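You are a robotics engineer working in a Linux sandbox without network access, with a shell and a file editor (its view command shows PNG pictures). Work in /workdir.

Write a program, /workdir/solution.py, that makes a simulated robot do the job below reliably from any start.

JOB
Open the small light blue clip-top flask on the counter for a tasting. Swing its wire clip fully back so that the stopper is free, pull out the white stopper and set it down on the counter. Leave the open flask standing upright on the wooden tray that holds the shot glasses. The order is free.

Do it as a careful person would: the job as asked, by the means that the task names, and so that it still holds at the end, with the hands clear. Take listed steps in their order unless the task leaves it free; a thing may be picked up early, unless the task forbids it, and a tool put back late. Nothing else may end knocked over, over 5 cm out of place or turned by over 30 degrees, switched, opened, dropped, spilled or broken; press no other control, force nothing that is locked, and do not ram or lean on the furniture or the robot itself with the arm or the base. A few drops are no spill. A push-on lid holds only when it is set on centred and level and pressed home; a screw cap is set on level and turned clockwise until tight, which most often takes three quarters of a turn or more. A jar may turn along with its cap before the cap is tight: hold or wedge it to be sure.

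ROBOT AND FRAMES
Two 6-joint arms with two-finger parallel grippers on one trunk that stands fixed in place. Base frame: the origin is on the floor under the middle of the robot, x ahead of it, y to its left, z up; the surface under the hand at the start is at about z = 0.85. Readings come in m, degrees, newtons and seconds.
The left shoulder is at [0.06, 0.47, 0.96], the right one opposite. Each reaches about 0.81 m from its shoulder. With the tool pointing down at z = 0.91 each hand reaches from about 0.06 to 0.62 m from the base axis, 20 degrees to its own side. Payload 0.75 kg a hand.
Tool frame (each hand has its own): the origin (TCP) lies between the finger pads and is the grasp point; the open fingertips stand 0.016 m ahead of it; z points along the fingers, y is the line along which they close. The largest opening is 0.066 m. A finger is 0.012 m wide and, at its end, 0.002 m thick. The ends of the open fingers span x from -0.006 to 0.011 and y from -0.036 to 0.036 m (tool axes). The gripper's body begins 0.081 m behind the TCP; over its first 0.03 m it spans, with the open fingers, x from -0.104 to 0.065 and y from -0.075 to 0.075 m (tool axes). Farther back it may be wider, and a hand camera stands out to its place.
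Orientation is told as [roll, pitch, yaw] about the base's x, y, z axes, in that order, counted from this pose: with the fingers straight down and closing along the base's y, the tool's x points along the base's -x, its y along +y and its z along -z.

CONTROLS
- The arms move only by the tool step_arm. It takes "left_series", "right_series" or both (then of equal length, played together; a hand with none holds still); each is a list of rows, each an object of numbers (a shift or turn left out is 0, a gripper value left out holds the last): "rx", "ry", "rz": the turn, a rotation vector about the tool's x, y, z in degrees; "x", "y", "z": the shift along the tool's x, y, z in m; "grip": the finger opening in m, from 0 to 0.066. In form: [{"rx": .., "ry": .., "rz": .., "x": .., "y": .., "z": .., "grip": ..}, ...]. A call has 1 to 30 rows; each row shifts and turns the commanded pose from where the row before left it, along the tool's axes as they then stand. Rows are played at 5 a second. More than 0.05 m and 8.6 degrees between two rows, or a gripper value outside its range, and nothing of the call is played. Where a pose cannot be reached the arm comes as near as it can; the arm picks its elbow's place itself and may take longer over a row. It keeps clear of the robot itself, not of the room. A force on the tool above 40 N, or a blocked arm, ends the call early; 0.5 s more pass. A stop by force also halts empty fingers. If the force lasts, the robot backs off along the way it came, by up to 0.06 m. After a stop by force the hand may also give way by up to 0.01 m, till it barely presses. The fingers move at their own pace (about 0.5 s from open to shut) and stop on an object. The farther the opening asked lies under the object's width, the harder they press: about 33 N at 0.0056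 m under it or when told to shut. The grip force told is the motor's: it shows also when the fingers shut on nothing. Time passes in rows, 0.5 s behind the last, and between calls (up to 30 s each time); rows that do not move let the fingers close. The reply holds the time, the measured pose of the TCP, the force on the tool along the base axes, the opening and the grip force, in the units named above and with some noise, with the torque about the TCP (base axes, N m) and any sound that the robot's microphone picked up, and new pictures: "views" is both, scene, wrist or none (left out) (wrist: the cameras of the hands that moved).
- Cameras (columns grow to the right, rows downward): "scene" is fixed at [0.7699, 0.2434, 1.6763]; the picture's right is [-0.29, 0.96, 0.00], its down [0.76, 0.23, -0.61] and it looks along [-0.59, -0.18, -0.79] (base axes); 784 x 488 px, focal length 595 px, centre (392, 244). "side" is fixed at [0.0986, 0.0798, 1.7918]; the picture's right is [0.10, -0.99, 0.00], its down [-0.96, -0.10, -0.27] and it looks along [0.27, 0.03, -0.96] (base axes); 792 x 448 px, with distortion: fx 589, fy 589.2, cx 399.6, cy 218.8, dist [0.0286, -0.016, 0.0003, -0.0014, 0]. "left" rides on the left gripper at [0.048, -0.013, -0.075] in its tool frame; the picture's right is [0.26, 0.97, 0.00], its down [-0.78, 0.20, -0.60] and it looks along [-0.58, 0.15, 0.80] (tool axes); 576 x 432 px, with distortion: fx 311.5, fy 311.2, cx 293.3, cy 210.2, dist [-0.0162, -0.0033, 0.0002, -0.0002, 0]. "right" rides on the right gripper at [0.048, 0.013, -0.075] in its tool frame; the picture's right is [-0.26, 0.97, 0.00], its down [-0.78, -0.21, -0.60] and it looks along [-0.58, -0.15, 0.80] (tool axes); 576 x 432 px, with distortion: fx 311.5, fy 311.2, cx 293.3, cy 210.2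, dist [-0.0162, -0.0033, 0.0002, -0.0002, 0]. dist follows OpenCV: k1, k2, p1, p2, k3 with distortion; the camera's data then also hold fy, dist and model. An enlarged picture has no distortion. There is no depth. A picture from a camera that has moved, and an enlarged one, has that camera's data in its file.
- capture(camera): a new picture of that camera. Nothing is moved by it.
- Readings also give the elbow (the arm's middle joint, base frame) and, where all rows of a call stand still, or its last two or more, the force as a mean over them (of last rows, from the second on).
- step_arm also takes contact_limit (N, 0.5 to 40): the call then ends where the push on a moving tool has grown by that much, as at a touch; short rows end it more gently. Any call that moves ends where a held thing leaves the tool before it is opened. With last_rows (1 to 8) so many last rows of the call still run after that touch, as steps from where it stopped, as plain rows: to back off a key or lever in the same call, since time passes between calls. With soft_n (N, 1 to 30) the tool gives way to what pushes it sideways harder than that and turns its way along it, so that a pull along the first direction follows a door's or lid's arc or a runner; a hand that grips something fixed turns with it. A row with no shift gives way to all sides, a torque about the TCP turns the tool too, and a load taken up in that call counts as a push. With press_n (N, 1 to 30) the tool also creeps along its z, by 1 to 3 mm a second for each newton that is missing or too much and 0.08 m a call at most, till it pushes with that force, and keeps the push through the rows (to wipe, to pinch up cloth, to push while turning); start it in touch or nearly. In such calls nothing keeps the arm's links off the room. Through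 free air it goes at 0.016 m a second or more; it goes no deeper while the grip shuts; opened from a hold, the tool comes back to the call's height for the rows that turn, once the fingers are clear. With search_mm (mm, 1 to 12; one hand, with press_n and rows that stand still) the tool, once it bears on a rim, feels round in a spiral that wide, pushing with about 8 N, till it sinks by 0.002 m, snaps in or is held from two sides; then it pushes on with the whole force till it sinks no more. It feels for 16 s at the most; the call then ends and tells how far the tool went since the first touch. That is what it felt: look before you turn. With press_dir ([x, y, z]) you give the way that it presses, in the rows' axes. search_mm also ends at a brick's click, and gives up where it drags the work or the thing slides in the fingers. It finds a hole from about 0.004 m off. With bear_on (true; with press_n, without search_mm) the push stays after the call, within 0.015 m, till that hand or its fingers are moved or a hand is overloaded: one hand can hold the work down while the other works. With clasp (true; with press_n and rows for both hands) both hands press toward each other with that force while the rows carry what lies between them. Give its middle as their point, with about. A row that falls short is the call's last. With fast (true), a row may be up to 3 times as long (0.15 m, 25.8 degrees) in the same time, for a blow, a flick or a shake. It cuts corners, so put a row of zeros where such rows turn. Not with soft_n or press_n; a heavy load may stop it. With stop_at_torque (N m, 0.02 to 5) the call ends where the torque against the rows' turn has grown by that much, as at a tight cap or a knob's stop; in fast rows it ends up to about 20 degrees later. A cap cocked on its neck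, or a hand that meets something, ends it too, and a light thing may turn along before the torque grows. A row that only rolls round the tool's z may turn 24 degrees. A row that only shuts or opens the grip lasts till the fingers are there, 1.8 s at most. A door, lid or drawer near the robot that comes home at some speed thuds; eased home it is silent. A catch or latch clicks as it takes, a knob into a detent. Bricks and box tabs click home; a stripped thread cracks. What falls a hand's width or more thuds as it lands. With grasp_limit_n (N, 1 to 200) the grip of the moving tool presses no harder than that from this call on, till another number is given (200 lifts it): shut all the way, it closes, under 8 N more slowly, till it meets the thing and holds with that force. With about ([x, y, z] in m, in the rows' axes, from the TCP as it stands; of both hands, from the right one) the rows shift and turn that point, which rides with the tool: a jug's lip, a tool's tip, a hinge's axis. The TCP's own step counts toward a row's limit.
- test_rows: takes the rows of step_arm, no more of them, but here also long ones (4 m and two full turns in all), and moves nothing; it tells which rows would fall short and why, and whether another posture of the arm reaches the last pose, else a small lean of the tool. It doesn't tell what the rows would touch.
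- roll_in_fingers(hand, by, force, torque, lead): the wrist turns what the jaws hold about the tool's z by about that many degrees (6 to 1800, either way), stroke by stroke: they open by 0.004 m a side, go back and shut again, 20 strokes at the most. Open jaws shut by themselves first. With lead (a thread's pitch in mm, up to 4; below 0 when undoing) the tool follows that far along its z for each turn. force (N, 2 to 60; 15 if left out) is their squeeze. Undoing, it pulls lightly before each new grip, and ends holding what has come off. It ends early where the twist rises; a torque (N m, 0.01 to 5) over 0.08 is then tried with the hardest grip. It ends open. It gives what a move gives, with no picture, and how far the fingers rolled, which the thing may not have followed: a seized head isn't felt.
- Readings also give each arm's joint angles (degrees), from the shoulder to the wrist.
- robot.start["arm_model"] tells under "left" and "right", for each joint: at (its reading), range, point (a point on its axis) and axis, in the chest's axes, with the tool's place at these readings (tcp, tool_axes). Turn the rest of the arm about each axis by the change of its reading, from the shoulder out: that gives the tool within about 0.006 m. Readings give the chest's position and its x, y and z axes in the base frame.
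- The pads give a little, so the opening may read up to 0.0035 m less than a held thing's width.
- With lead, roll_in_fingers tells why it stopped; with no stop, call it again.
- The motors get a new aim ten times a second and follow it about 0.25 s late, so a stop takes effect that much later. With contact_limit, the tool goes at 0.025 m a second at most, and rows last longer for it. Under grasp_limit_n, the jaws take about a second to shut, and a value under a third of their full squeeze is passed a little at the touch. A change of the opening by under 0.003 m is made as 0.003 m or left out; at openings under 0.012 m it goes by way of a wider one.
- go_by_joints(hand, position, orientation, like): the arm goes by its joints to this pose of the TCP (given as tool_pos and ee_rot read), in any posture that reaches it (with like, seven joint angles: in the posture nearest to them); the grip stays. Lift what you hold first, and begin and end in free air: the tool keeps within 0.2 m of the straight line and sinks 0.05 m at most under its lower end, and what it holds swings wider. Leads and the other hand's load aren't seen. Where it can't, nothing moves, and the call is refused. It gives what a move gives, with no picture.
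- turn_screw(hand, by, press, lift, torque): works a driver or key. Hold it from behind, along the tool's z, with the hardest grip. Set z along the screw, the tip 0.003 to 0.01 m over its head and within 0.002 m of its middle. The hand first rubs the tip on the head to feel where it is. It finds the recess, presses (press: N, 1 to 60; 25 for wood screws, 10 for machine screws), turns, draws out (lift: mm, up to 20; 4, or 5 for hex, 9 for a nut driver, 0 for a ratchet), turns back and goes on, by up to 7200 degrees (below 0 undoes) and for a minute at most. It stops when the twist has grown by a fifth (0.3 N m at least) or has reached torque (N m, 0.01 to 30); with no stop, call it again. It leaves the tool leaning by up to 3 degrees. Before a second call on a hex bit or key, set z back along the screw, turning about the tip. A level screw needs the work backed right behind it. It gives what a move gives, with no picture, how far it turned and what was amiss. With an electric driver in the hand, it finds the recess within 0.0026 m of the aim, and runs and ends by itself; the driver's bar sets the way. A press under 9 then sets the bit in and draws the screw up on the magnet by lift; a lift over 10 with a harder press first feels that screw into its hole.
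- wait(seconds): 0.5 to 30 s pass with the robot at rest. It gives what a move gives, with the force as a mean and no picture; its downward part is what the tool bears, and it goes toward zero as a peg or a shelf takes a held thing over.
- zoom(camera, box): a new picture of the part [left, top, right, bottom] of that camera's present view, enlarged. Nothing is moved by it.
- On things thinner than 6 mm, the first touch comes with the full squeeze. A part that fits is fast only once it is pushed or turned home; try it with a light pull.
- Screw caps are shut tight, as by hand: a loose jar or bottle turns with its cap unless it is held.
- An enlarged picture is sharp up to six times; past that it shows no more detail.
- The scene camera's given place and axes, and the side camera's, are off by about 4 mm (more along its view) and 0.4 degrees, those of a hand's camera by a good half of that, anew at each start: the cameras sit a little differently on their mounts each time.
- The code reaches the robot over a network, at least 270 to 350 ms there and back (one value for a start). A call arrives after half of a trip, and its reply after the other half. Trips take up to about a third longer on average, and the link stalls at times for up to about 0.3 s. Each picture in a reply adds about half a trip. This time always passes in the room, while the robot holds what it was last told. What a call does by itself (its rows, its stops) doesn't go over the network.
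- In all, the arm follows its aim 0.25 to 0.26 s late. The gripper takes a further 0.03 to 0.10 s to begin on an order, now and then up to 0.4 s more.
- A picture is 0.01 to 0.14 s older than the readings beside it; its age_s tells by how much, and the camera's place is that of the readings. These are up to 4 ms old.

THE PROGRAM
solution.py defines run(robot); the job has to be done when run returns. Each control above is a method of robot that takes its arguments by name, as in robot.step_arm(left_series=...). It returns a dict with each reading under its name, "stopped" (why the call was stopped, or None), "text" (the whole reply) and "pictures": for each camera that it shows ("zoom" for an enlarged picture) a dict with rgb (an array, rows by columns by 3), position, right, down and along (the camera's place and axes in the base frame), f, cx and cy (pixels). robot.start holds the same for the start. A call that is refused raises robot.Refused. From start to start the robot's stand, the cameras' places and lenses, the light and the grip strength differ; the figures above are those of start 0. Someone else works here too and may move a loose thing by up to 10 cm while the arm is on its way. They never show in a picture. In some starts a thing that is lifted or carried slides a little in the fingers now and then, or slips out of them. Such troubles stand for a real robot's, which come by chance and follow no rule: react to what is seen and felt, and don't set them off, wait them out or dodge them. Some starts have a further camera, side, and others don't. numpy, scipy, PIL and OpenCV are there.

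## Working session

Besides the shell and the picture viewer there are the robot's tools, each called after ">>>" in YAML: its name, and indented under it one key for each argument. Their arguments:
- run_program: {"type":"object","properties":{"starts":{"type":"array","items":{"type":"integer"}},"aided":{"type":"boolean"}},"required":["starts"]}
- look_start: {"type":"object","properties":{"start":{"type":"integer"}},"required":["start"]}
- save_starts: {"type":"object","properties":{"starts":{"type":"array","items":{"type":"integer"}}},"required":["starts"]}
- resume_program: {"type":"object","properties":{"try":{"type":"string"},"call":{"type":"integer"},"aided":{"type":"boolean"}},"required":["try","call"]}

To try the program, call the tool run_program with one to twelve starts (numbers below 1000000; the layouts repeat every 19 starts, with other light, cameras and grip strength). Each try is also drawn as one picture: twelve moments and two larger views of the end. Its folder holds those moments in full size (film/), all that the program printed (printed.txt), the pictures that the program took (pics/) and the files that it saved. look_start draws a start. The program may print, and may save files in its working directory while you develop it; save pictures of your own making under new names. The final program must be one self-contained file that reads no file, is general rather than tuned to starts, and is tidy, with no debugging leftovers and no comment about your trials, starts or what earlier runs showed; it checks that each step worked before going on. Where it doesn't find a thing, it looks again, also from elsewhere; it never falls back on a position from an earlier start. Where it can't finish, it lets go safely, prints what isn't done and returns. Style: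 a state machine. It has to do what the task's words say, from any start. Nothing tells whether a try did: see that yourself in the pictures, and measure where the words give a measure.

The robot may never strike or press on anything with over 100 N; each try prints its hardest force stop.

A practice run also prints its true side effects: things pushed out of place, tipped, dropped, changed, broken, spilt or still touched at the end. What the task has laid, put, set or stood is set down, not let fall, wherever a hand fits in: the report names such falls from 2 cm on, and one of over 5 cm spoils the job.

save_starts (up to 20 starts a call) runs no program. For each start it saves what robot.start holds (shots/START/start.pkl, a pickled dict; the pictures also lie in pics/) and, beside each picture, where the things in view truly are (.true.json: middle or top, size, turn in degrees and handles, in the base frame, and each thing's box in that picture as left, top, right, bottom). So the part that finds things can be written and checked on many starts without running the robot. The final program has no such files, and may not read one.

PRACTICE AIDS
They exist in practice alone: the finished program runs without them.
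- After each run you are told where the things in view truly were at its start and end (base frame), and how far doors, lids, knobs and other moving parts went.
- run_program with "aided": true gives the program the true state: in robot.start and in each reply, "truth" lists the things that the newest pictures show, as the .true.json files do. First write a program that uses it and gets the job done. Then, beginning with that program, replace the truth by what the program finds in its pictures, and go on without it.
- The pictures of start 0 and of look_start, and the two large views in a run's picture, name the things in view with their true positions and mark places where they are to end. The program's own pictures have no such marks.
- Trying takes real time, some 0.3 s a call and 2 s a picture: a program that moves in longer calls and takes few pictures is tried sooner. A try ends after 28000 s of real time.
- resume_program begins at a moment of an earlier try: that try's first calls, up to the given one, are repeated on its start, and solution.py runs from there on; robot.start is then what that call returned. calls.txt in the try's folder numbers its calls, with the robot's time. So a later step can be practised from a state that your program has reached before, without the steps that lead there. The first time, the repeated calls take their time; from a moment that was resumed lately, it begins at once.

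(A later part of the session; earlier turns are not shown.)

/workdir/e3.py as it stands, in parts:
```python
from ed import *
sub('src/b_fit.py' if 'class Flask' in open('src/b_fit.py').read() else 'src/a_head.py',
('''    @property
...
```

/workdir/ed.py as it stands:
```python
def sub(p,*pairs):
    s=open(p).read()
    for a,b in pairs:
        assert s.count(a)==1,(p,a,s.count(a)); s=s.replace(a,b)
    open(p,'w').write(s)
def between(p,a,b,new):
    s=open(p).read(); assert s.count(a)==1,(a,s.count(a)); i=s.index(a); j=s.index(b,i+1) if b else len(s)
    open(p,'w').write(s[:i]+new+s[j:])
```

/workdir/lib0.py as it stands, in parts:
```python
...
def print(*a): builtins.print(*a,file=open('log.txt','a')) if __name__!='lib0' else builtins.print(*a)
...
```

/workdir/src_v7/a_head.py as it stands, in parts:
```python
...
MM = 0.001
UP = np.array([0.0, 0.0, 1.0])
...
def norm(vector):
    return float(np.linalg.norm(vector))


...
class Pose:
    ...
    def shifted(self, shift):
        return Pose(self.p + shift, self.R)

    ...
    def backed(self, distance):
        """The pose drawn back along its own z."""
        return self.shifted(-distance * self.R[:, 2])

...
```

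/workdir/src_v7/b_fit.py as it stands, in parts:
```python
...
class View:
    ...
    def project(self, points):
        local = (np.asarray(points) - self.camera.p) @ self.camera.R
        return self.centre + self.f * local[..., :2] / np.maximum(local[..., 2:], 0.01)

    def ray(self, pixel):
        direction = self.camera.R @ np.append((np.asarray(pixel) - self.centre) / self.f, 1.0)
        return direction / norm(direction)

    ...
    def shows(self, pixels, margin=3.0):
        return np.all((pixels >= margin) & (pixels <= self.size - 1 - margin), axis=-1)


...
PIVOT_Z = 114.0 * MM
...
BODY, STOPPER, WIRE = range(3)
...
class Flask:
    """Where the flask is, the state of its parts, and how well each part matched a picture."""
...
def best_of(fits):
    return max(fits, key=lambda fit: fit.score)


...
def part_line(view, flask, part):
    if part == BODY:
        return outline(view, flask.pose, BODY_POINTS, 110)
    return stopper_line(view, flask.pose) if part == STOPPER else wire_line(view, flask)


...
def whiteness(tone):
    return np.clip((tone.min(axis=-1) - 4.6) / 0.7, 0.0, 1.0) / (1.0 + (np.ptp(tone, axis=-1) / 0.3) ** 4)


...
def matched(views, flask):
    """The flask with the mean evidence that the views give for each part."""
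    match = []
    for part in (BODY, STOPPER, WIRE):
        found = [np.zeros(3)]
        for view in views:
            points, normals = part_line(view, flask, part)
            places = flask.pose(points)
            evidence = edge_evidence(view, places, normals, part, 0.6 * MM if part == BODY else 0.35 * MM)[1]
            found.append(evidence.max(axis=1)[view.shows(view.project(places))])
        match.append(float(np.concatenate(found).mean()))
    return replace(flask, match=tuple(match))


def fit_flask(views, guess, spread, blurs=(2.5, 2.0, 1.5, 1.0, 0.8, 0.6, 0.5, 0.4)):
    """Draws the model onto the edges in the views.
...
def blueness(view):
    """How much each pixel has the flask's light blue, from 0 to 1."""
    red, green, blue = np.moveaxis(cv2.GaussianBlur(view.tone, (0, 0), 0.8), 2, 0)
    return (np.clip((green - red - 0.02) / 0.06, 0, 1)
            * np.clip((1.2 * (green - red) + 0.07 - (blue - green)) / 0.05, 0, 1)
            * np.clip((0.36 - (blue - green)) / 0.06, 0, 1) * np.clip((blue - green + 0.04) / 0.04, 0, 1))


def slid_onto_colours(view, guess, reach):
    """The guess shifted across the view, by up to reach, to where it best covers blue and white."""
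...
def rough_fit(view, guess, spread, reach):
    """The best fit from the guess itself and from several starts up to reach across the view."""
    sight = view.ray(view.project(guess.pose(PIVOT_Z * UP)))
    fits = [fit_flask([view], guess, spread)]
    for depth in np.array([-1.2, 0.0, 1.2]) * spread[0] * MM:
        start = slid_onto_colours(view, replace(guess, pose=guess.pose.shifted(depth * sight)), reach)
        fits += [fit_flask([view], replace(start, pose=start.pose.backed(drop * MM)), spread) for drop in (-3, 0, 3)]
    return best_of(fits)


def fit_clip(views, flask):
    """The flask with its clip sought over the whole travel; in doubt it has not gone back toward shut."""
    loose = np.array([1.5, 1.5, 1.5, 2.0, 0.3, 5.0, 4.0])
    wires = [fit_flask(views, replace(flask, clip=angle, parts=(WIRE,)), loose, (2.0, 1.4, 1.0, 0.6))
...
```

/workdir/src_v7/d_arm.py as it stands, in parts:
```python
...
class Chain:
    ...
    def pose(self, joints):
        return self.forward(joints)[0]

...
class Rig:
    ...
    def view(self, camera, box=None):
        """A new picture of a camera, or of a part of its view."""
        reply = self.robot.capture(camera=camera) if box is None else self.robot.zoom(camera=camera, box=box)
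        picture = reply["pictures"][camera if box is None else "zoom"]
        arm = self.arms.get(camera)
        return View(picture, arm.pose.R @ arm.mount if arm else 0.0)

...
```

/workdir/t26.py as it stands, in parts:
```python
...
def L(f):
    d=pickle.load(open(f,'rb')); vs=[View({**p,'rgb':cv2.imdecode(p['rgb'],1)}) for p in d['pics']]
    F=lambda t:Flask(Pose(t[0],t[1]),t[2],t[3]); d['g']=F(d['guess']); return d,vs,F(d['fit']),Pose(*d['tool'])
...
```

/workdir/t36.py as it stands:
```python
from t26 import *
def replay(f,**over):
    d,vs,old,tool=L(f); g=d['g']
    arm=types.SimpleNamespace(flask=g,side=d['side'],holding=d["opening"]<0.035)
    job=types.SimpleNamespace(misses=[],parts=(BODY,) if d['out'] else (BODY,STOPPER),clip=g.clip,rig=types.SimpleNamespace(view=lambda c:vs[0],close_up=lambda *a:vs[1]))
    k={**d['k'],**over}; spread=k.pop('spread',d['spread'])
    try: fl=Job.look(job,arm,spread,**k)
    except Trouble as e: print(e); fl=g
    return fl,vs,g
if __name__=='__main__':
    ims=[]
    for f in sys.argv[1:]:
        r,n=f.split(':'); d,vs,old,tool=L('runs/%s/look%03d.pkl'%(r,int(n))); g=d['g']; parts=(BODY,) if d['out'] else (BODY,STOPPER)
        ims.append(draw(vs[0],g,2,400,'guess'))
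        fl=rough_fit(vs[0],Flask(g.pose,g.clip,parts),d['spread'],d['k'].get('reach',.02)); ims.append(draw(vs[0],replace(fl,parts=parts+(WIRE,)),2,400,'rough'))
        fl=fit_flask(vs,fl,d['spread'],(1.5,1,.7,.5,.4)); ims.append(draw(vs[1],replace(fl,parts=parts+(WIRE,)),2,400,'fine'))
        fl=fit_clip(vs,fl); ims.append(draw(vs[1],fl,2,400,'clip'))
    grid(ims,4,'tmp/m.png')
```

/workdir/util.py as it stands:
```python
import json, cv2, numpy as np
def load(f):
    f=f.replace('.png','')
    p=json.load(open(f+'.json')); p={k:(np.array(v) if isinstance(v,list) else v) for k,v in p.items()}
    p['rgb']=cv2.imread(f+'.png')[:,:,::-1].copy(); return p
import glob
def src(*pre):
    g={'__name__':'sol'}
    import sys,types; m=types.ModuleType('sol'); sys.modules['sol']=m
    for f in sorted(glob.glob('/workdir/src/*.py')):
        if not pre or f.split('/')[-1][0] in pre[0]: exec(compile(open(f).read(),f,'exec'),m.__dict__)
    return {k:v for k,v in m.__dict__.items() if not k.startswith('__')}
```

```bash
cd /workdir && cat t26.py; echo -----; cat x_spy.py; echo -----; cat dbg.py; echo ----; cat x_drop.py; echo ----; cat tmp/plans.py; cat runs/051_start77/log.txt | cut -c1-200 | head -60
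```

```text
from util import *; globals().update(src()); exec(open('dbg.py').read())
import pickle,re,sys,time,types,sol
from multiprocessing import Pool
np.set_printoptions(suppress=True,linewidth=200,precision=1)
def L(f):
    d=pickle.load(open(f,'rb')); vs=[View({**p,'rgb':cv2.imdecode(p['rgb'],1)}) for p in d['pics']]
    F=lambda t:Flask(Pose(t[0],t[1]),t[2],t[3]); d['g']=F(d['guess']); return d,vs,F(d['fit']),Pose(*d['tool'])
def truths(run):
    T={}; last=None
    for l in open(run+'/log.txt'):
        m=re.search(r'f\[(\S+) (\S+) (\S+)\] y(-?\d+) t(\d+) c(-?[\d.]+) s\[(\S+) (\S+) (\S+)\]',l)
        if m: last=np.array([float(a) for a in m.groups()])
        if l.startswith('STATE'): st=l.split()[1]
        m=re.match(r'  look (\d+)',l)
        if m: T[int(m[1])]=(st,last)
    return T
def one(a):
    run,side=a; out=[]; fl=None; prev=None
    for n,(st,t) in truths(run).items():
        if t is None or n>260: continue
        d,vs,old,tool=L(run+'/look%03d.pkl'%n)
        if d['side']!=side or len(vs)<2: continue
        g=d['g']
        if fl is not None and st not in ('present',) and d['spread'][0]<10: g=replace(g,pose=g.pose@prev.pose.inverse()@fl.pose)
        arm=types.SimpleNamespace(flask=g,side=side,holding=d["opening"]<0.035)
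        job=types.SimpleNamespace(stopper_out=d['out'],clip=t[5],rig=types.SimpleNamespace(view=lambda c:vs[0],close_up=lambda *a:vs[1]),opener=arm if side=='right' else None)
        try: fl=Job.look(job,arm,d['spread'],**d['k'])
        except Trouble: print('LOST',run,n); fl=None; continue
        prev=old
        e=lambda f:np.r_[f.top*1000-t[6:9] if not d['out'] else [np.nan]*3,np.degrees(f.pose.R[:2,2]),wrap(f.pose.heading-t[3]+90)]
        out.append(np.r_[n,e(old),e(fl),job.clip-t[5],np.array(fl.match)*100])
    return np.array(out)
if __name__=='__main__':
    runs=sorted(glob.glob('runs/'+sys.argv[1])); side=sys.argv[2]
    for run,o in zip(runs,Pool(2).map(one,[(r,side) for r in runs],1)):
        print(run[5:].ljust(12),len(o),'old sd',np.nanstd(o[:,1:7],0),'new sd',np.nanstd(o[:,7:13],0),'mean',np.nanmean(o[:,7:13],0),'clip',o[:,13].min().round(),o[:,13].max().round(),'minS',o[:,15].min().round())
        if len(sys.argv)>3: print(o[:,[0,*range(7,17)]])
-----


import pickle, builtins, traceback
np.set_printoptions(suppress=True,linewidth=200,precision=4)
def log(*a): builtins.print(*a,file=open('log.txt','a'))
I=lambda v,k=1:' '.join('%.0f'%(a*k) for a in v)
J=lambda v,k=1:'['+' '.join('%.1f'%(a*k) for a in v)+']'
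class Spy:
    def __init__(s,robot): s.r=robot; s.start=robot.start; s.Refused=robot.Refused; s.n=0; s.last=robot.start; s.views=[]
    def thing(s,name):
        for t in s.last.get('truth',[]):
            if name in t['name']: return t
    def __getattr__(s,name):
        def call(**kw):
            r=getattr(s.r,name)(**kw); s.n+=1; s.last=r
            heard=[l for l in r['text'].split('\n') if 'sound' in l or 'heard' in l]
            if name=='step_arm':
                f,c,st=s.thing('flask'),s.thing('wire clip'),s.thing('stopper')
                log('%d t%.0f'%(s.n,r['t']),*['%s%d [%s] j(%s) F[%s] w%.1f g%.1f'%(h[0].upper(),len(kw[h+'_series']),I(r[h+'_tool_pos'],1000),I(r[h+'_joint angles'][3:]),I(r[h+'_contact_force']),r[h+'_gripper_width']*1000,r[h+'_grasp_force']) for h in ('left','right') if h+'_series' in kw],
                    '| f[%s] y%.0f t%s'%(I(f['centre'],1000),f['yaw'],f['tilt']) if f else '', 'c%.1f'%c['now'] if c else '', 's[%s] %s'%(I(st['centre'],1000),st.get('tilt')) if st else '', r['stopped'] or '', *heard)
            elif name=='go_by_joints': h=kw['hand']; log('%d t%.0f GO'%(s.n,r['t']),h,I(r[h+'_tool_pos'],1000),'j',I(r[h+'_joint angles']),r['stopped'] or '',*heard)
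            elif heard: log(s.n,name,*heard)
            return r
        return call
def _wrap():
    for st in State:
        if st is State.DONE: continue
        def make(name,fn):
            def w(self):
                log('STATE',name,'call',self.rig.robot.n)
                try: return fn(self)
                except self.failures as e: log('TROUBLE',name,e); raise
            return w
        setattr(Job,st.value,make(st.value,getattr(Job,st.value)))
    view=Rig.view
    def v(self,*a,**k):
        r=view(self,*a,**k); self.robot.views=self.robot.views[-1:]+[r]; return r
    Rig.view=v
    look=Job.look
    def l(self,arm,spread,*a,**k):
        g=arm.flask; S=self.rig.robot; c0=self.clip
        try: return look(self,arm,spread,*a,**k)
        finally:
            f=replace(arm.flask,clip=self.clip); cv2.imwrite('look%03d.png'%S.n,draw(S.views[0],f,2,450,'%d %s'%(S.n,arm.side)))
            T=lambda f:(f.pose.p,f.pose.R,f.clip,f.parts)
            enc=lambda v:dict(rgb=cv2.imencode('.png',v.rgb)[1],f=v.f,cx=v.centre[0]+.5,cy=v.centre[1]+.5,position=v.camera.p,right=v.camera.R[:,0],down=v.camera.R[:,1],along=v.camera.R[:,2])
            pickle.dump(dict(tag='',side=arm.side,tool=(arm.pose.p,arm.pose.R),opening=arm.opening,guess=T(replace(g,clip=c0)),fit=T(f),spread=spread,k=k,out=self.stopper_out,pics=[enc(v) for v in S.views],truth=[S.last.get('truth')]),open('look%03d.pkl'%S.n,'wb'))
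            t=f.pose.inverse()@arm.pose
            log('  look',S.n,arm.side[0],'d',J(f.top-g.top,1000),'r',J(turn_of(f.pose.R@g.pose.R.T)),'m',I(f.match,100),'clip %.0f'%self.clip,'tool',J(t.p,1000),'h%.0f'%heading_of(t.R[:,2]))
    Job.look=l
    sf=Job.spot_flask
    def s(self,*a):
        f=sf(self,*a); log('  FLASK',f and (I(f.pose.p,1000),round(f.pose.heading),'t%d'%f.pose.tilt,I(f.match,100))); return f
    Job.spot_flask=s
    si=Job.sighted
    def s2(self):
        r=si(self); log('  SIGHT',I(r.p,1000)); return r
    Job.sighted=s2
    G=globals(); ft,fs=find_tray,free_spot
    def t(*a):
        r=ft(*a); log('  TRAY',r and I(r.p,1000),r and round(r.heading)); return r
    def p(*a):
        r=fs(*a); log('  SPOT',I(r,1000),'wish',I(a[1],1000)); return r
    fst=find_stopper
    def q(*a):
        r=fst(*a); log('  STOPPER',r if r is None else I(r,1000)); return r
    G['find_tray'],G['free_spot'],G['find_stopper']=t,p,q
_wrap()
def run(robot):
    j=Job(Spy(robot)); log('mounts',J(j.holder.mount,1000),J(j.opener.mount,1000)); j.run(); log('END trims',J(j.holder.trim),J(j.opener.trim))
-----
def draw(view,flask,k=1.0,crop=None,text=''):
    im=cv2.resize(view.rgb[:,:,::-1],None,fx=k,fy=k,interpolation=cv2.INTER_CUBIC)
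    allp=[]
    for part,col in zip((BODY,STOPPER,WIRE),((0,0,255),(0,200,0),(255,0,255))):
        if part not in flask.parts: continue
        pts,n=part_line(view,flask,part)
        for u in (view.project(flask.pose(pts))+.5)*k-.5:
            cv2.circle(im,tuple(int(a) for a in np.clip(u,-9999,9999)*16),20,col,-1,cv2.LINE_AA,4); allp.append(u)
    if crop:
        allp=np.clip(allp,0,im.shape[1::-1]); c=(allp.min(0)+allp.max(0))/2; h=max(np.ptp(allp,axis=0).max()*1.25,60)
        im=cv2.resize(cv2.getRectSubPix(im,(int(h),int(h)),tuple(map(float,np.clip(c,0,np.array(im.shape[1::-1])-1)))),(crop,crop),interpolation=cv2.INTER_AREA)
    t=text+' %.2f %.2f %.2f c%.0f'%(*flask.match,flask.clip)
    cv2.putText(im,t,(3,14),0,.45,(0,0,0),3); cv2.putText(im,t,(3,14),0,.45,(0,255,255),1)
    return im
def grid(ims,cols,out):
    ims=list(ims)
    while len(ims)%cols: ims.append(np.zeros_like(ims[0]))
    cv2.imwrite(out,np.vstack([np.hstack(ims[i:i+cols]) for i in range(0,len(ims),cols)]))
----

# practice only: mishaps made on purpose, chosen by the start's own first reading
def _mishaps():
    seen={}
    get=Spy.__getattr__
    def g(s,name):
        call=get(s,name)
        def c(**kw):
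            st,side,nth,frac=s.plan
            rows=kw.get(side+'_series')
            if name=='step_arm' and s.state==st and rows and len(rows)>6 and not s.done:
                s.cnt+=1
                if s.cnt==nth:
                    s.done=True; k=max(int(len(rows)*frac),1); log('MISHAP',s.plan)
                    call(**{side+'_series':rows[:k]+[{'x':0.},{'grip':.066},{'x':0.},{'x':0.},{'x':0.}]})
                    r=dict(call(**{side+'_series':[{'x':0.}]})); a=s.job.rig.arms[side]; a.read(r)
                    r=dict(get(s,'go_by_joints')(hand=side,position=r[side+'_tool_pos'],orientation=r[side+'_ee_rot'],like=r[side+'_joint angles'])); r['stopped']='made to drop'; return r
            return call(**kw)
        return c
    Spy.__getattr__=g
    for st in State:
        if st is State.DONE: continue
        def make(name,fn):
            def w(self): self.rig.robot.state=name; return fn(self)
            return w
        setattr(Job,st.value,make(st.value,getattr(Job,st.value)))
_mishaps()
def run(robot):
    import os,re
    key=int(abs(robot.start['pictures']['scene']['position'][0])*1e4)
    s=Spy(robot); s.plan=PLANS[key%len(PLANS)]; s.cnt=0; s.done=False; s.state=''
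    if (key//7)%2: s.start=dict(robot.start); s.start['pictures']={k:v for k,v in robot.start['pictures'].items() if k!='side'}; log('NO SIDE')
    j=s.job=Job(s); j.MOST_VISITS=6; j.run(); log('END')
----
PLANS=[('carry','left',2,.3),('carry','left',2,.6),('carry','left',2,.95)]
STATE survey call 0
1 t332 GO left 300 270 1106 j 22 -28 0 116 31 66 -54 
2 t333 GO right 302 -268 1111 j 22 -28 0 116 32 66 -54 
  TRAY 538 250 850 0
  FLASK ('475 155 859', -151, 't0', '37 89 52')
STATE approach call 6
7 t347 L17 [426 222 975] j(131 104 29 -123) F[2 -1 6] w65.7 g0.1 | f[474 155 929] y-62 t0 c85.0 s[477 157 1000] 0 
  FLASK ('475 154 859', -151, 't0', '37 88 54')
  look 13 l d [0.2 -0.0 2.0] r [-0.1 -2.0 0.6] m 77 62 42 clip 85 tool [10.0 -83.7 115.8] h96
15 t360 L5 [456 182 975] j(123 110 25 -127) F[-10 8 2] w65.7 g0.1 | f[474 155 929] y-62 t0 c85.0 s[477 157 1000] 0 
  look 17 l d [-0.6 2.4 -1.2] r [-0.5 -1.0 6.5] m 78 62 47 clip 84 tool [1.2 -32.5 116.0] h90
STATE hold_body call 17
18 t365 L3 [467 172 953] j(122 121 26 -138) F[-9 5 4] w65.7 g0.1 | f[474 155 929] y-62 t0 c85.0 s[477 157 1000] 0 
  look 20 l d [1.3 -1.2 0.0] r [1.6 2.0 -3.7] m 80 55 54 clip 84 tool [0.5 -18.3 92.9] h95
21 t368 L2 [471 164 953] j(120 121 25 -137) F[-12 8 1] w65.7 g0.1 | f[474 155 929] y-62 t0 c85.0 s[477 157 1000] 0 
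  look 23 l d [0.2 -0.1 0.2] r [-0.0 -0.2 -0.8] m 81 52 55 clip 84 tool [1.3 -9.7 93.2] h95
24 t374 L2 [472 162 953] j(120 121 25 -137) F[-8 6 0] w30.6 g7.5 | f[475 156 929] y-62 t0 c85.0 s[479 157 1001] 0 
25 t375 L2 [472 162 954] j(120 121 25 -137) F[-7 4 1] w26.8 g32.7 | f[473 155 929] y-64 t1 c82.2 s[475 156 1001] 1 
26 t377 L2 [473 162 953] j(120 122 25 -138) F[-0 0 9] w26.7 g33.0 | f[474 155 929] y-64 t1 c82.2 s[476 156 1001] 1 
27 t378 L2 [473 162 953] j(120 123 26 -139) F[0 -0 10] w26.7 g32.9 | f[475 155 929] y-64 t1 c82.2 s[477 156 1001] 1 
STATE pull_stopper call 27
  SIGHT 479 157 859
30 t381 R2 [302 -269 1110] j(116 31 66 -54) F[9 4 6] w40.0 g0.1 | f[475 155 929] y-64 t1 c82.2 s[477 156 1001] 1 
31 t388 R30 [449 75 1011] j(82 117 22 -124) F[2 3 5] w40.0 g0.1 | f[475 155 929] y-64 t1 c82.3 s[477 156 1001] 1 
  look 33 r d [-41.3 17.1 -39.7] r [-3.8 1.9 -0.0] m 0 56 0 clip 84 tool [45.0 92.7 184.9] h-142
34 t392 R6 [423 133 970] j(74 131 18 -135) F[-8 -16 4] w40.0 g0.1 | f[475 155 929] y-64 t1 c82.3 s[477 156 1001] 1 
  look 36 r d [0.0 0.0 0.0] r [0.0 0.0 0.0] m 0 56 0 clip 84 tool [34.5 27.8 147.4] h-142
TROUBLE pull_stopper the right camera does not find the flask where it was
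STATE recover call 36
37 t396 L5 [474 163 954] j(120 124 26 -140) F[3 -1 -0] w26.7 g33.3 R5 [423 133 970] j(74 131 18 -135) F[-2 -3 -0] w40.0 g0.0 | f[476 155 929] y-64 t1 c82.3 s[478 157 1001] 1 
38 t398 R2 [424 133 970] j(74 132 18 -136) F[4 2 1] w66.0 g0.1 | f[476 155 929] y-64 t1 c82.3 s[478 157 1001] 1 
39 t401 R11 [392 61 1070] j(91 112 17 -116) F[1 0 -8] w66.0 g0.1 | f[476 155 929] y-63 t1 c82.3 s[477 157 1001] 1 
40 t404 GO right 302 -266 1111 j 22 -27 0 116 32 66 -55 
41 t405 L2 [472 164 954] j(120 121 25 -137) F[13 -8 -7] w26.2 g31.4 | f[474 157 929] y-61 t3 c82.3 s[473 160 1001] 3 
42 t406 L2 [474 165 954] j(120 123 26 -139) F[2 -1 8] w26.0 g30.5 | f[475 157 929] y-59 t3 c82.3 s[475 161 1001] 3 
43 t408 L2 [474 164 954] j(120 124 26 -140) F[3 -3 9] w26.0 g30.6 | f[475 157 929] y-59 t3 c82.3 s[475 160 1001] 3 
44 t409 L2 [474 164 954] j(120 125 26 -141) F[2 -2 11] w26.0 g30.5 | f[476 156 929] y-59 t2 c82.3 s[477 159 1001] 2 
45 t411 L5 [476 164 954] j(120 125 26 -141) F[4 -1 -2] w26.0 g29.8 | f[477 156 930] y-59 t2 c82.3 s[478 159 1002] 2 
46 t412 L2 [476 164 955] j(120 125 26 -142) F[3 -1 -2] w33.9 g0.1 | f[481 155 929] y-58 t0 c82.4 s[484 157 1000] 0 
47 t414 L5 [466 177 960] j(123 124 27 -141) F[12 -8 -5] w33.9 g0.2 | f[481 155 929] y-58 t0 c82.4 s[484 157 1000] 0 
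48 t416 L2 [466 178 961] j(123 124 27 -141) F[12 -7 -4] w65.8 g0.1 | f[481 155 929] y-58 t0 c82.4 s[484 157 1000] 0 
49 t419 L11 [415 232 1070] j(127 80 28 -95) F[-1 -2 -8] w65.8 g0.1 | f[481 155 929] y-58 t0 c82.4 s[484 157 1000] 0 
50 t421 GO left 301 270 1105 j 22 -28 0 116 31 66 -54 
STATE survey call 50
51 t422 GO left 300 270 1105 j 22 -28 0 116 31 66 -54 
52 t423 GO right 302 -268 1110 j 22 -27 0 116 32 66 -55 
  TRAY 538 250 850 0
  FLASK ('490 162 859', -148, 't0', '57 74 50')
STATE approach call 56
57 t438 L18 [438 227 976] j(130 103 29 -122) F[1 -2 5] w65.8 g0.1 | f[481 155 929] y-58 t0 c82.4 s[484 157 1000] 0 
  FLASK ('490 162 859', -148, 't0', '57 74 50')
  look 63 l d [-9.6 -5.8 1.9] r [-1.5 -2.4 1.0] m 74 68 46 clip 84 tool [-2.2 -84.5 119.0] h94
65 t450 L5 [462 183 976] j(122 113 26 -129) F[-11 7 1] w65.8 g0.0 | f[481 155 929] y-58 t0 c82.4 s[484 157 1000] 0 
  look 67 l d [1.0 0.2 -0.4] r [0.3 -0.4 12.0] m 77 62 49 clip 82 tool [-3.7 -34.3 116.4] h81
STATE hold_body call 67
68 t455 L3 [474 172 953] j(121 121 26 -138) F[-10 7 4] w65.8 g0.2 | f[481 155 929] y-58 t0 c82.4 s[484 157 1000] 0 
  look 70 l d [0.6 -0.4 -0.8] r [2.7 2.9 -3.8] m 80 55 48 clip 82 tool [-2.5 -16.5 92.6] h86
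71 t459 L2 [477 166 953] j(119 121 26 -137) F[-10 8 1] w65.8 g0.2 | f[481 155 929] y-58 t0 c82.4 s[484 157 1000] 0 
  look 73 l d [0.1 0.0 -0.2] r [0.1 0.1 -0.9] m 81 54 50 clip 82 tool [-1.2 -9.6 93.2] h87
74 t464 L2 [478 164 953] j(119 121 26 -137) F[-9 6 1] w31.2 g9.2 | f[483 156 929] y-58 t2 c82.4 s[488 159 1001] 2 
```

```bash
cd /workdir && python3 t36.py 051_start77:33 051_start77:83 051_start77:133
```

```text
(no output)
```

View /workdir/tmp/m.png

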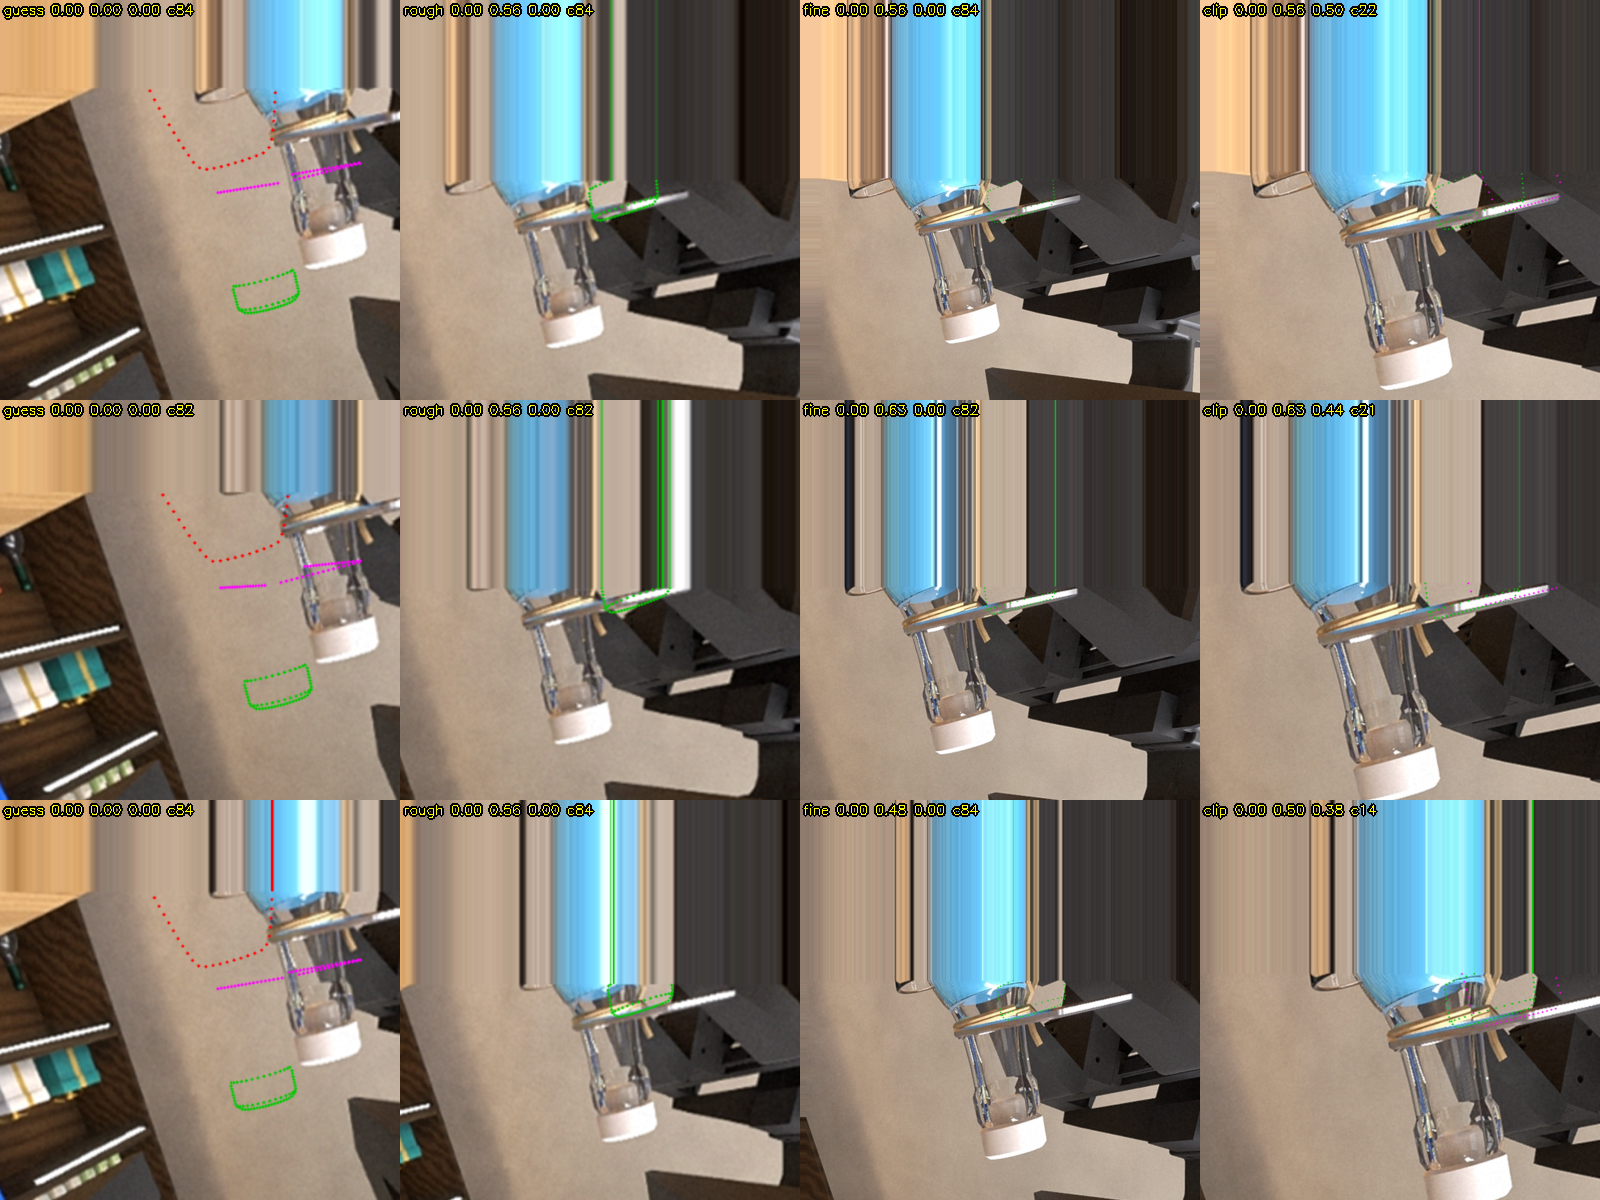

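```bash
cd /workdir && cat util.py | head -40; cat > t50.py <<'EOF'
from t26 import *
for n in (33,83,133):
    d,vs,old,tool=L('runs/051_start77/look%03d.pkl'%n); g=d['g']; v=vs[0]
    g=Flask(g.pose,g.clip,(BODY,STOPPER,WIRE))
    s=slid_onto_colours(v,g,0.06); print(n,'slid',(s.top-g.top)*1000, 'px',v.project(g.top),v.project(s.top), v.size)
    best=[]
    for dx in range(-40,41,8):
        for dy in range(-40,41,8):
            st=replace(g,pose=g.pose.shifted(v.camera.R[:,:2]@np.array([dx,dy])*MM))
            f=fit_flask([v],st,d['spread']); best.append((f.score,dx,dy,np.round(f.match,2),(f.top-g.top)*1000,v.project(f.top)))
    best.sort(key=lambda b:-b[0])
    np.set_printoptions(precision=2)
    for b in best[:6]: print('  ',*b)
    if n==33:
        cv2.imwrite('tmp/m.png',np.hstack([v.rgb[:,:,::-1],cv2.cvtColor((whiteness(v.tone)*255).astype(np.uint8),8),cv2.cvtColor((blueness(v)*255).astype(np.uint8),8)]))
EOF
python3 t50.py
```

```text
import json, cv2, numpy as np
def load(f):
    f=f.replace('.png','')
    p=json.load(open(f+'.json')); p={k:(np.array(v) if isinstance(v,list) else v) for k,v in p.items()}
    p['rgb']=cv2.imread(f+'.png')[:,:,::-1].copy(); return p
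import glob
def src(*pre):
    g={'__name__':'sol'}
    import sys,types; m=types.ModuleType('sol'); sys.modules['sol']=m
    for f in sorted(glob.glob('/workdir/src/*.py')):
        if not pre or f.split('/')[-1][0] in pre[0]: exec(compile(open(f).read(),f,'exec'),m.__dict__)
    return {k:v for k,v in m.__dict__.items() if not k.startswith('__')}
33 slid [-28.9  36.1 -39.7] px [301.1 119.1] [357.3  19.8] [576 432]
   1.7758284078126738 8 -8 [0.63 0.62 0.53] [-20.61   8.48  -7.93] [339.45  92.66]
   1.773354645704665 8 -16 [0.62 0.62 0.53] [-20.57   8.67  -7.92] [339.47  92.63]
   1.773239742520159 16 -8 [0.62 0.62 0.53] [-20.61   8.56  -7.92] [339.49  92.64]
   1.770761757094855 16 -16 [0.62 0.62 0.53] [-20.57   8.75  -7.92] [339.51  92.61]
   1.7699301159545175 24 -8 [0.62 0.62 0.53] [-20.61   8.64  -7.92] [339.53  92.63]
   1.7670534104321631 24 -16 [0.61 0.62 0.53] [-20.56   8.84  -7.91] [339.55  92.6 ]
83 slid [-33.14  38.33 -38.29] px [296.91 111.99] [362.72  12.33] [576 432]
   1.6400891015513097 24 -8 [0.51 0.64 0.49] [-20.55   7.44  -8.08] [334.48  85.2 ]
   1.638805267917275 16 -8 [0.51 0.63 0.5 ] [-20.55   7.35  -8.08] [334.43  85.22]
   1.6359517731033852 8 -8 [0.51 0.63 0.5 ] [-20.55   7.26  -8.08] [334.37  85.24]
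   1.635025749696982 24 -16 [0.51 0.64 0.49] [-20.48   7.7   -8.07] [334.51  85.17]
   1.6342071061748216 16 -16 [0.5  0.64 0.49] [-20.48   7.61  -8.07] [334.46  85.19]
   1.6323707840493684 8 -16 [0.5  0.63 0.49] [-20.49   7.51  -8.08] [334.41  85.21]
133 slid [-25.85  35.03 -40.53] px [300.07 116.55] [350.8   16.96] [576 432]
   1.7073222183206869 8 -8 [0.53 0.63 0.55] [-19.58  10.26  -7.82] [337.76  90.23]
   1.7060032276425572 16 -8 [0.53 0.63 0.55] [-19.57  10.36  -7.81] [337.8   90.21]
   1.7041178742388117 24 -8 [0.52 0.63 0.55] [-19.57  10.45  -7.81] [337.85  90.2 ]
   1.6987040495623984 8 -16 [0.52 0.63 0.55] [-19.52  10.5   -7.81] [337.79  90.2 ]
   1.6974860067343918 24 -16 [0.52 0.63 0.55] [-19.52  10.65  -7.8 ] [337.87  90.17]
   1.697323895263505 16 -16 [0.52 0.63 0.55] [-19.51  10.59  -7.8 ] [337.83  90.19]
```

View /workdir/tmp/m.png

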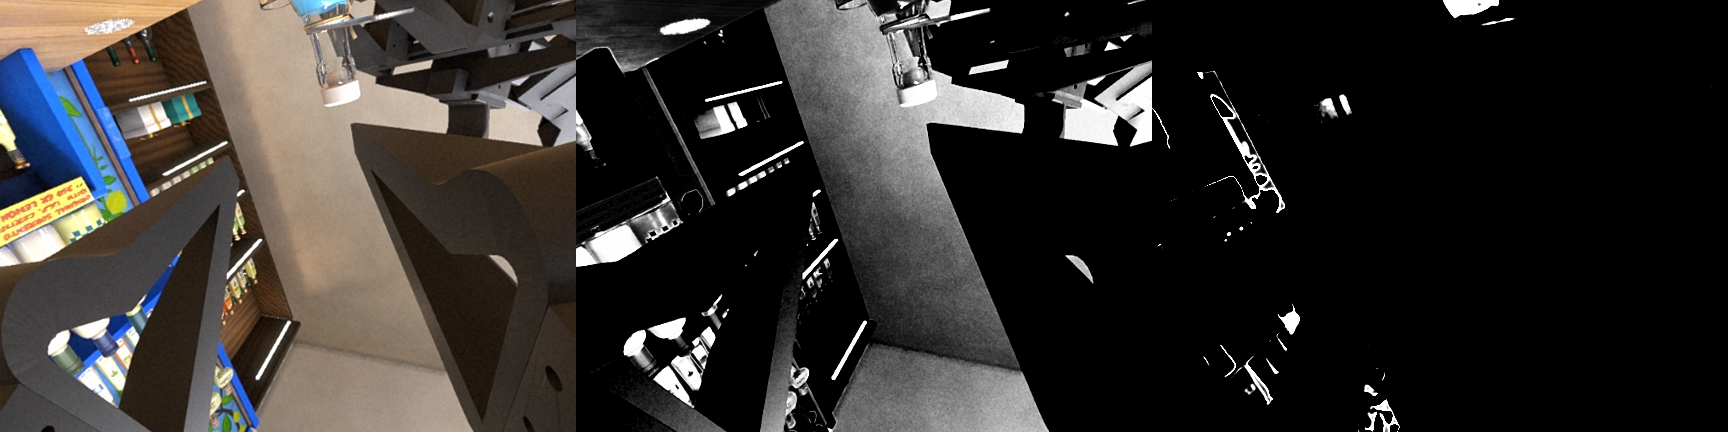

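```bash
cd /workdir && cat > t51.py <<'EOF'
from t26 import *
import multiprocessing as mp
def one(f):
    d,vs,old,tool=L(f)
    if len(vs)<2: return None
    hold=d['opening']<0.035
    fl=matched(vs,old); v=vs[0]
    sh=[v.shows(v.project(fl.pose(part_line(v,fl,p)[0]))).mean() for p in range(3)]
    t=time.time(); r=fit_flask([v],old,d['spread']); t=time.time()-t
    return f[5:],d['side'],d['out'],hold,d['spread'][0],np.array(fl.match),np.array(sh),np.array(r.match),t,old.pose.tilt,len(old.parts)
if __name__=='__main__':
    fs=sorted(sum([glob.glob('runs/%s_start*/look*.pkl'%r) for r in sys.argv[1:]],[]))
    R=[r for r in mp.Pool(2).map(one,fs,8) if r]; pickle.dump(R,open('tmp/t51.pkl','wb')); print(len(R),'t',np.mean([r[8] for r in R]))
    np.set_printoptions(precision=2)
    for side in ('left','right'):
        for out in (False,True):
            S=[r for r in R if r[1]==side and r[2]==out]
            if not S: continue
            print(side,out,len(S))
            for nm,k in (('match',5),('shown',6),('rough',7)):
                print('  ',nm,*[np.percentile([r[k] for r in S],q,axis=0) for q in (0,2,10,50)])
    for r in R:
        if not r[2] and (r[5][0]+r[5][1]<0.8 or r[6][1]<.95): print(r[0],r[1],r[3],r[4],r[5],r[6],'%.0f'%r[9],r[10])
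EOF
python3 t51.py 043 044 045 046 048 049 051
```

```text
736 t 0.04987250041702519
left False 440
   match [0.04 0.01 0.03] [0.67 0.1  0.07] [0.74 0.29 0.11] [0.78 0.49 0.29]
   shown [0.3 1.  1. ] [0.35 1.   1.  ] [0.39 1.   1.  ] [0.64 1.   1.  ]
   rough [0.2  0.05 0.02] [0.66 0.1  0.07] [0.71 0.29 0.11] [0.75 0.47 0.33]
left True 24
   match [0.73 0.   0.21] [0.73 0.   0.3 ] [0.74 0.01 0.42] [0.77 0.07 0.5 ]
   shown [0.66 1.   1.  ] [0.67 1.   1.  ] [0.68 1.   1.  ] [0.72 1.   1.  ]
   rough [0.7  0.   0.23] [0.7  0.   0.31] [0.72 0.01 0.41] [0.75 0.06 0.46]
right False 272
   match [0.   0.02 0.  ] [0.07 0.35 0.07] [0.21 0.56 0.25] [0.58 0.67 0.43]
   shown [0.   0.52 0.  ] [0.14 1.   0.99] [0.18 1.   1.  ] [0.3 1.  1. ]
   rough [0.   0.03 0.  ] [0.09 0.35 0.09] [0.18 0.56 0.34] [0.53 0.67 0.43]
045_start53/look141.pkl left False 3.0 [0.04 0.01 0.15] [0.66 1.   1.  ] 10 3
045_start55/look042.pkl right False 3.0 [0.16 0.62 0.24] [0.25 1.   1.  ] 5 3
045_start55/look045.pkl right False 3.0 [0.17 0.62 0.29] [0.27 1.   1.  ] 5 3
045_start55/look048.pkl right False 3.0 [0.18 0.61 0.28] [0.27 1.   1.  ] 5 3
046_start58/look099.pkl left True 4.0 [0.67 0.1  0.22] [0.35 1.   1.  ] 3 2
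046_start58/look112.pkl left False 5.0 [0.16 0.09 0.12] [0.33 1.   1.  ] 1 2
046_start61/look082.pkl right False 3.0 [0.08 0.64 0.26] [0.2 1.  1. ] 6 3
046_start61/look085.pkl right False 3.0 [0.13 0.65 0.25] [0.24 1.   1.  ] 6 3
046_start62/look041.pkl right False 3.0 [0.11 0.68 0.47] [0.22 1.   1.  ] 4 3
046_start62/look063.pkl left True 4.0 [0.66 0.05 0.22] [0.4 1.  1. ] 6 2
048_start64/look080.pkl right False 3.0 [0.14 0.65 0.27] [0.24 1.   1.  ] 2 3
048_start72/look062.pkl right False 5.0 [0.19 0.1  0.21] [0.37 1.   1.  ] 4 3
048_start73/look061.pkl left True 4.0 [0.67 0.08 0.23] [0.41 1.   1.  ] 6 2
048_start74/look039.pkl right False 3.0 [0.12 0.68 0.4 ] [0.24 1.   1.  ] 5 3
048_start75/look039.pkl right False 3.0 [0.11 0.64 0.26] [0.25 1.   1.  ] 1 3
051_start77/look033.pkl right False 12.0 [0.   0.56 0.  ] [0.   0.77 0.  ] 4 3
051_start77/look036.pkl right False 5.0 [0.03 0.08 0.02] [0.17 1.   1.  ] 4 3
051_start77/look083.pkl right False 12.0 [0.   0.63 0.  ] [0.   0.52 0.  ] 6 3
051_start77/look086.pkl right False 5.0 [0.05 0.04 0.05] [0.17 1.   1.  ] 6 3
051_start77/look133.pkl right False 12.0 [0.   0.48 0.  ] [0.   0.71 0.  ] 4 3
051_start77/look136.pkl right False 5.0 [0.06 0.02 0.07] [0.17 1.   1.  ] 4 3
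```

```bash
cd /workdir && cp -r src src_v8_wip 2>/dev/null; cat > e20.py <<'EOF'
from ed import sub
sub('src/b_fit.py',
('''            found.append(evidence.max(axis=1)[view.shows(view.project(places))])
''','''            found.append(evidence.max(axis=1)[view.shows(view.project(places)) | (part != BODY)])
'''),
('''    """The flask with the mean evidence that the views give for each part."""''',
 '''    """The flask with the mean evidence that the views give for each part; the body may be partly out of view."""'''),
('''        fits += [fit_flask([view], replace(start, pose=start.pose.backed(drop * MM)), spread) for drop in (-3, 0, 3)]
    return best_of(fits)
''','''        fits += [fit_flask([view], replace(start, pose=start.pose.backed(drop * MM)), spread) for drop in (-3, 0, 3)]
    steps = 16.0 * MM * np.arange(-5, 6)
    shifts = (view.camera.R @ [right, down, 0.0] for right in steps for down in steps)
    fits += [fit_flask([view], replace(guess, pose=guess.pose.shifted(shift)), spread)
             for shift in shifts if 0.0 < norm(shift) < 0.75 * reach]
    return best_of(fits)
'''))
EOF
rm -rf src_v8_wip; python3 e20.py; cat > t52.py <<'EOF'
from t26 import *
import multiprocessing as mp
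def oldrough(view, guess, spread, reach):
    sight = view.ray(view.project(guess.pose(PIVOT_Z * UP)))
    fits = [fit_flask([view], guess, spread)]
    for depth in np.array([-1.2, 0.0, 1.2]) * spread[0] * MM:
        start = slid_onto_colours(view, replace(guess, pose=guess.pose.shifted(depth * sight)), reach)
        fits += [fit_flask([view], replace(start, pose=start.pose.backed(drop * MM)), spread) for drop in (-3, 0, 3)]
    return best_of(fits)
def one(f):
    d,vs,old,tool=L(f); g=d['g']; reach=d['k'].get('reach',.02)
    if len(vs)<2 or reach<.03 or '051_start77' in f and int(f[-7:-4]) in (33,83,133): return []
    wk=not (d['k'].get('clip') or d['opening']<.035 or g.pose.tilt>30)
    parts=((BODY,) if d['out'] else (BODY,STOPPER))+(WIRE,)*wk
    rng=np.random.default_rng(abs(hash(f[-20:].encode().hex()))%1000); out=[]
    for _ in range(2):
        sh=rng.normal(size=3)*[1,1,.6]*d['spread'][0]*1.3*MM
        st=Flask(g.pose.shifted(old.top-g.top+sh),g.clip,parts)
        r=[]
        for fn in (oldrough,rough_fit):
            fl=fit_flask(vs,fn(vs[0],st,d['spread'],reach),d['spread'],(1.5,1,.7,.5,.4)); r+=[norm(fl.top-old.top)*1000,fl.score]
        out.append((f[5:],d['side'],norm(sh)*1000,*r))
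    return out
if __name__=='__main__':
    fs=sorted(sum([glob.glob('runs/%s_start*/look*.pkl'%r) for r in sys.argv[1:]],[]))
    R=sum(mp.Pool(2).map(one,fs,4),[]); print(len(R),'bad old',sum(r[3]>6 for r in R),'new',sum(r[5]>6 for r in R))
    for r in R:
        if r[3]>6 or r[5]>6: print(r[0],r[1],'sh %.0f old %.0f %.2f new %.0f %.2f'%r[2:])
EOF
time python3 t52.py 043 044 045 046 048 049 051; python3 t36.py 051_start77:33 051_start77:83 051_start77:133
```

```text
308 bad old 11 new 11
043_start16/look156.pkl right sh 19 old 9 1.37 new 9 1.37
045_start49/look087.pkl right sh 8 old 11 1.22 new 11 1.22
045_start51/look061.pkl right sh 10 old 8 1.02 new 8 1.02
045_start51/look061.pkl right sh 8 old 6 1.02 new 6 1.02
045_start52/look033.pkl right sh 26 old 12 1.53 new 12 1.53
046_start62/look069.pkl right sh 12 old 8 1.02 new 8 1.02
048_start64/look107.pkl right sh 17 old 11 0.93 new 11 0.93
048_start72/look062.pkl right sh 13 old 8 0.73 new 8 0.73
048_start73/look066.pkl right sh 17 old 6 1.04 new 6 1.04
048_start75/look087.pkl right sh 10 old 7 1.27 new 7 1.27
048_start75/look087.pkl right sh 5 old 7 1.26 new 7 1.26
real	5m56.622s
user	11m35.505s
sys	0m4.494s
```

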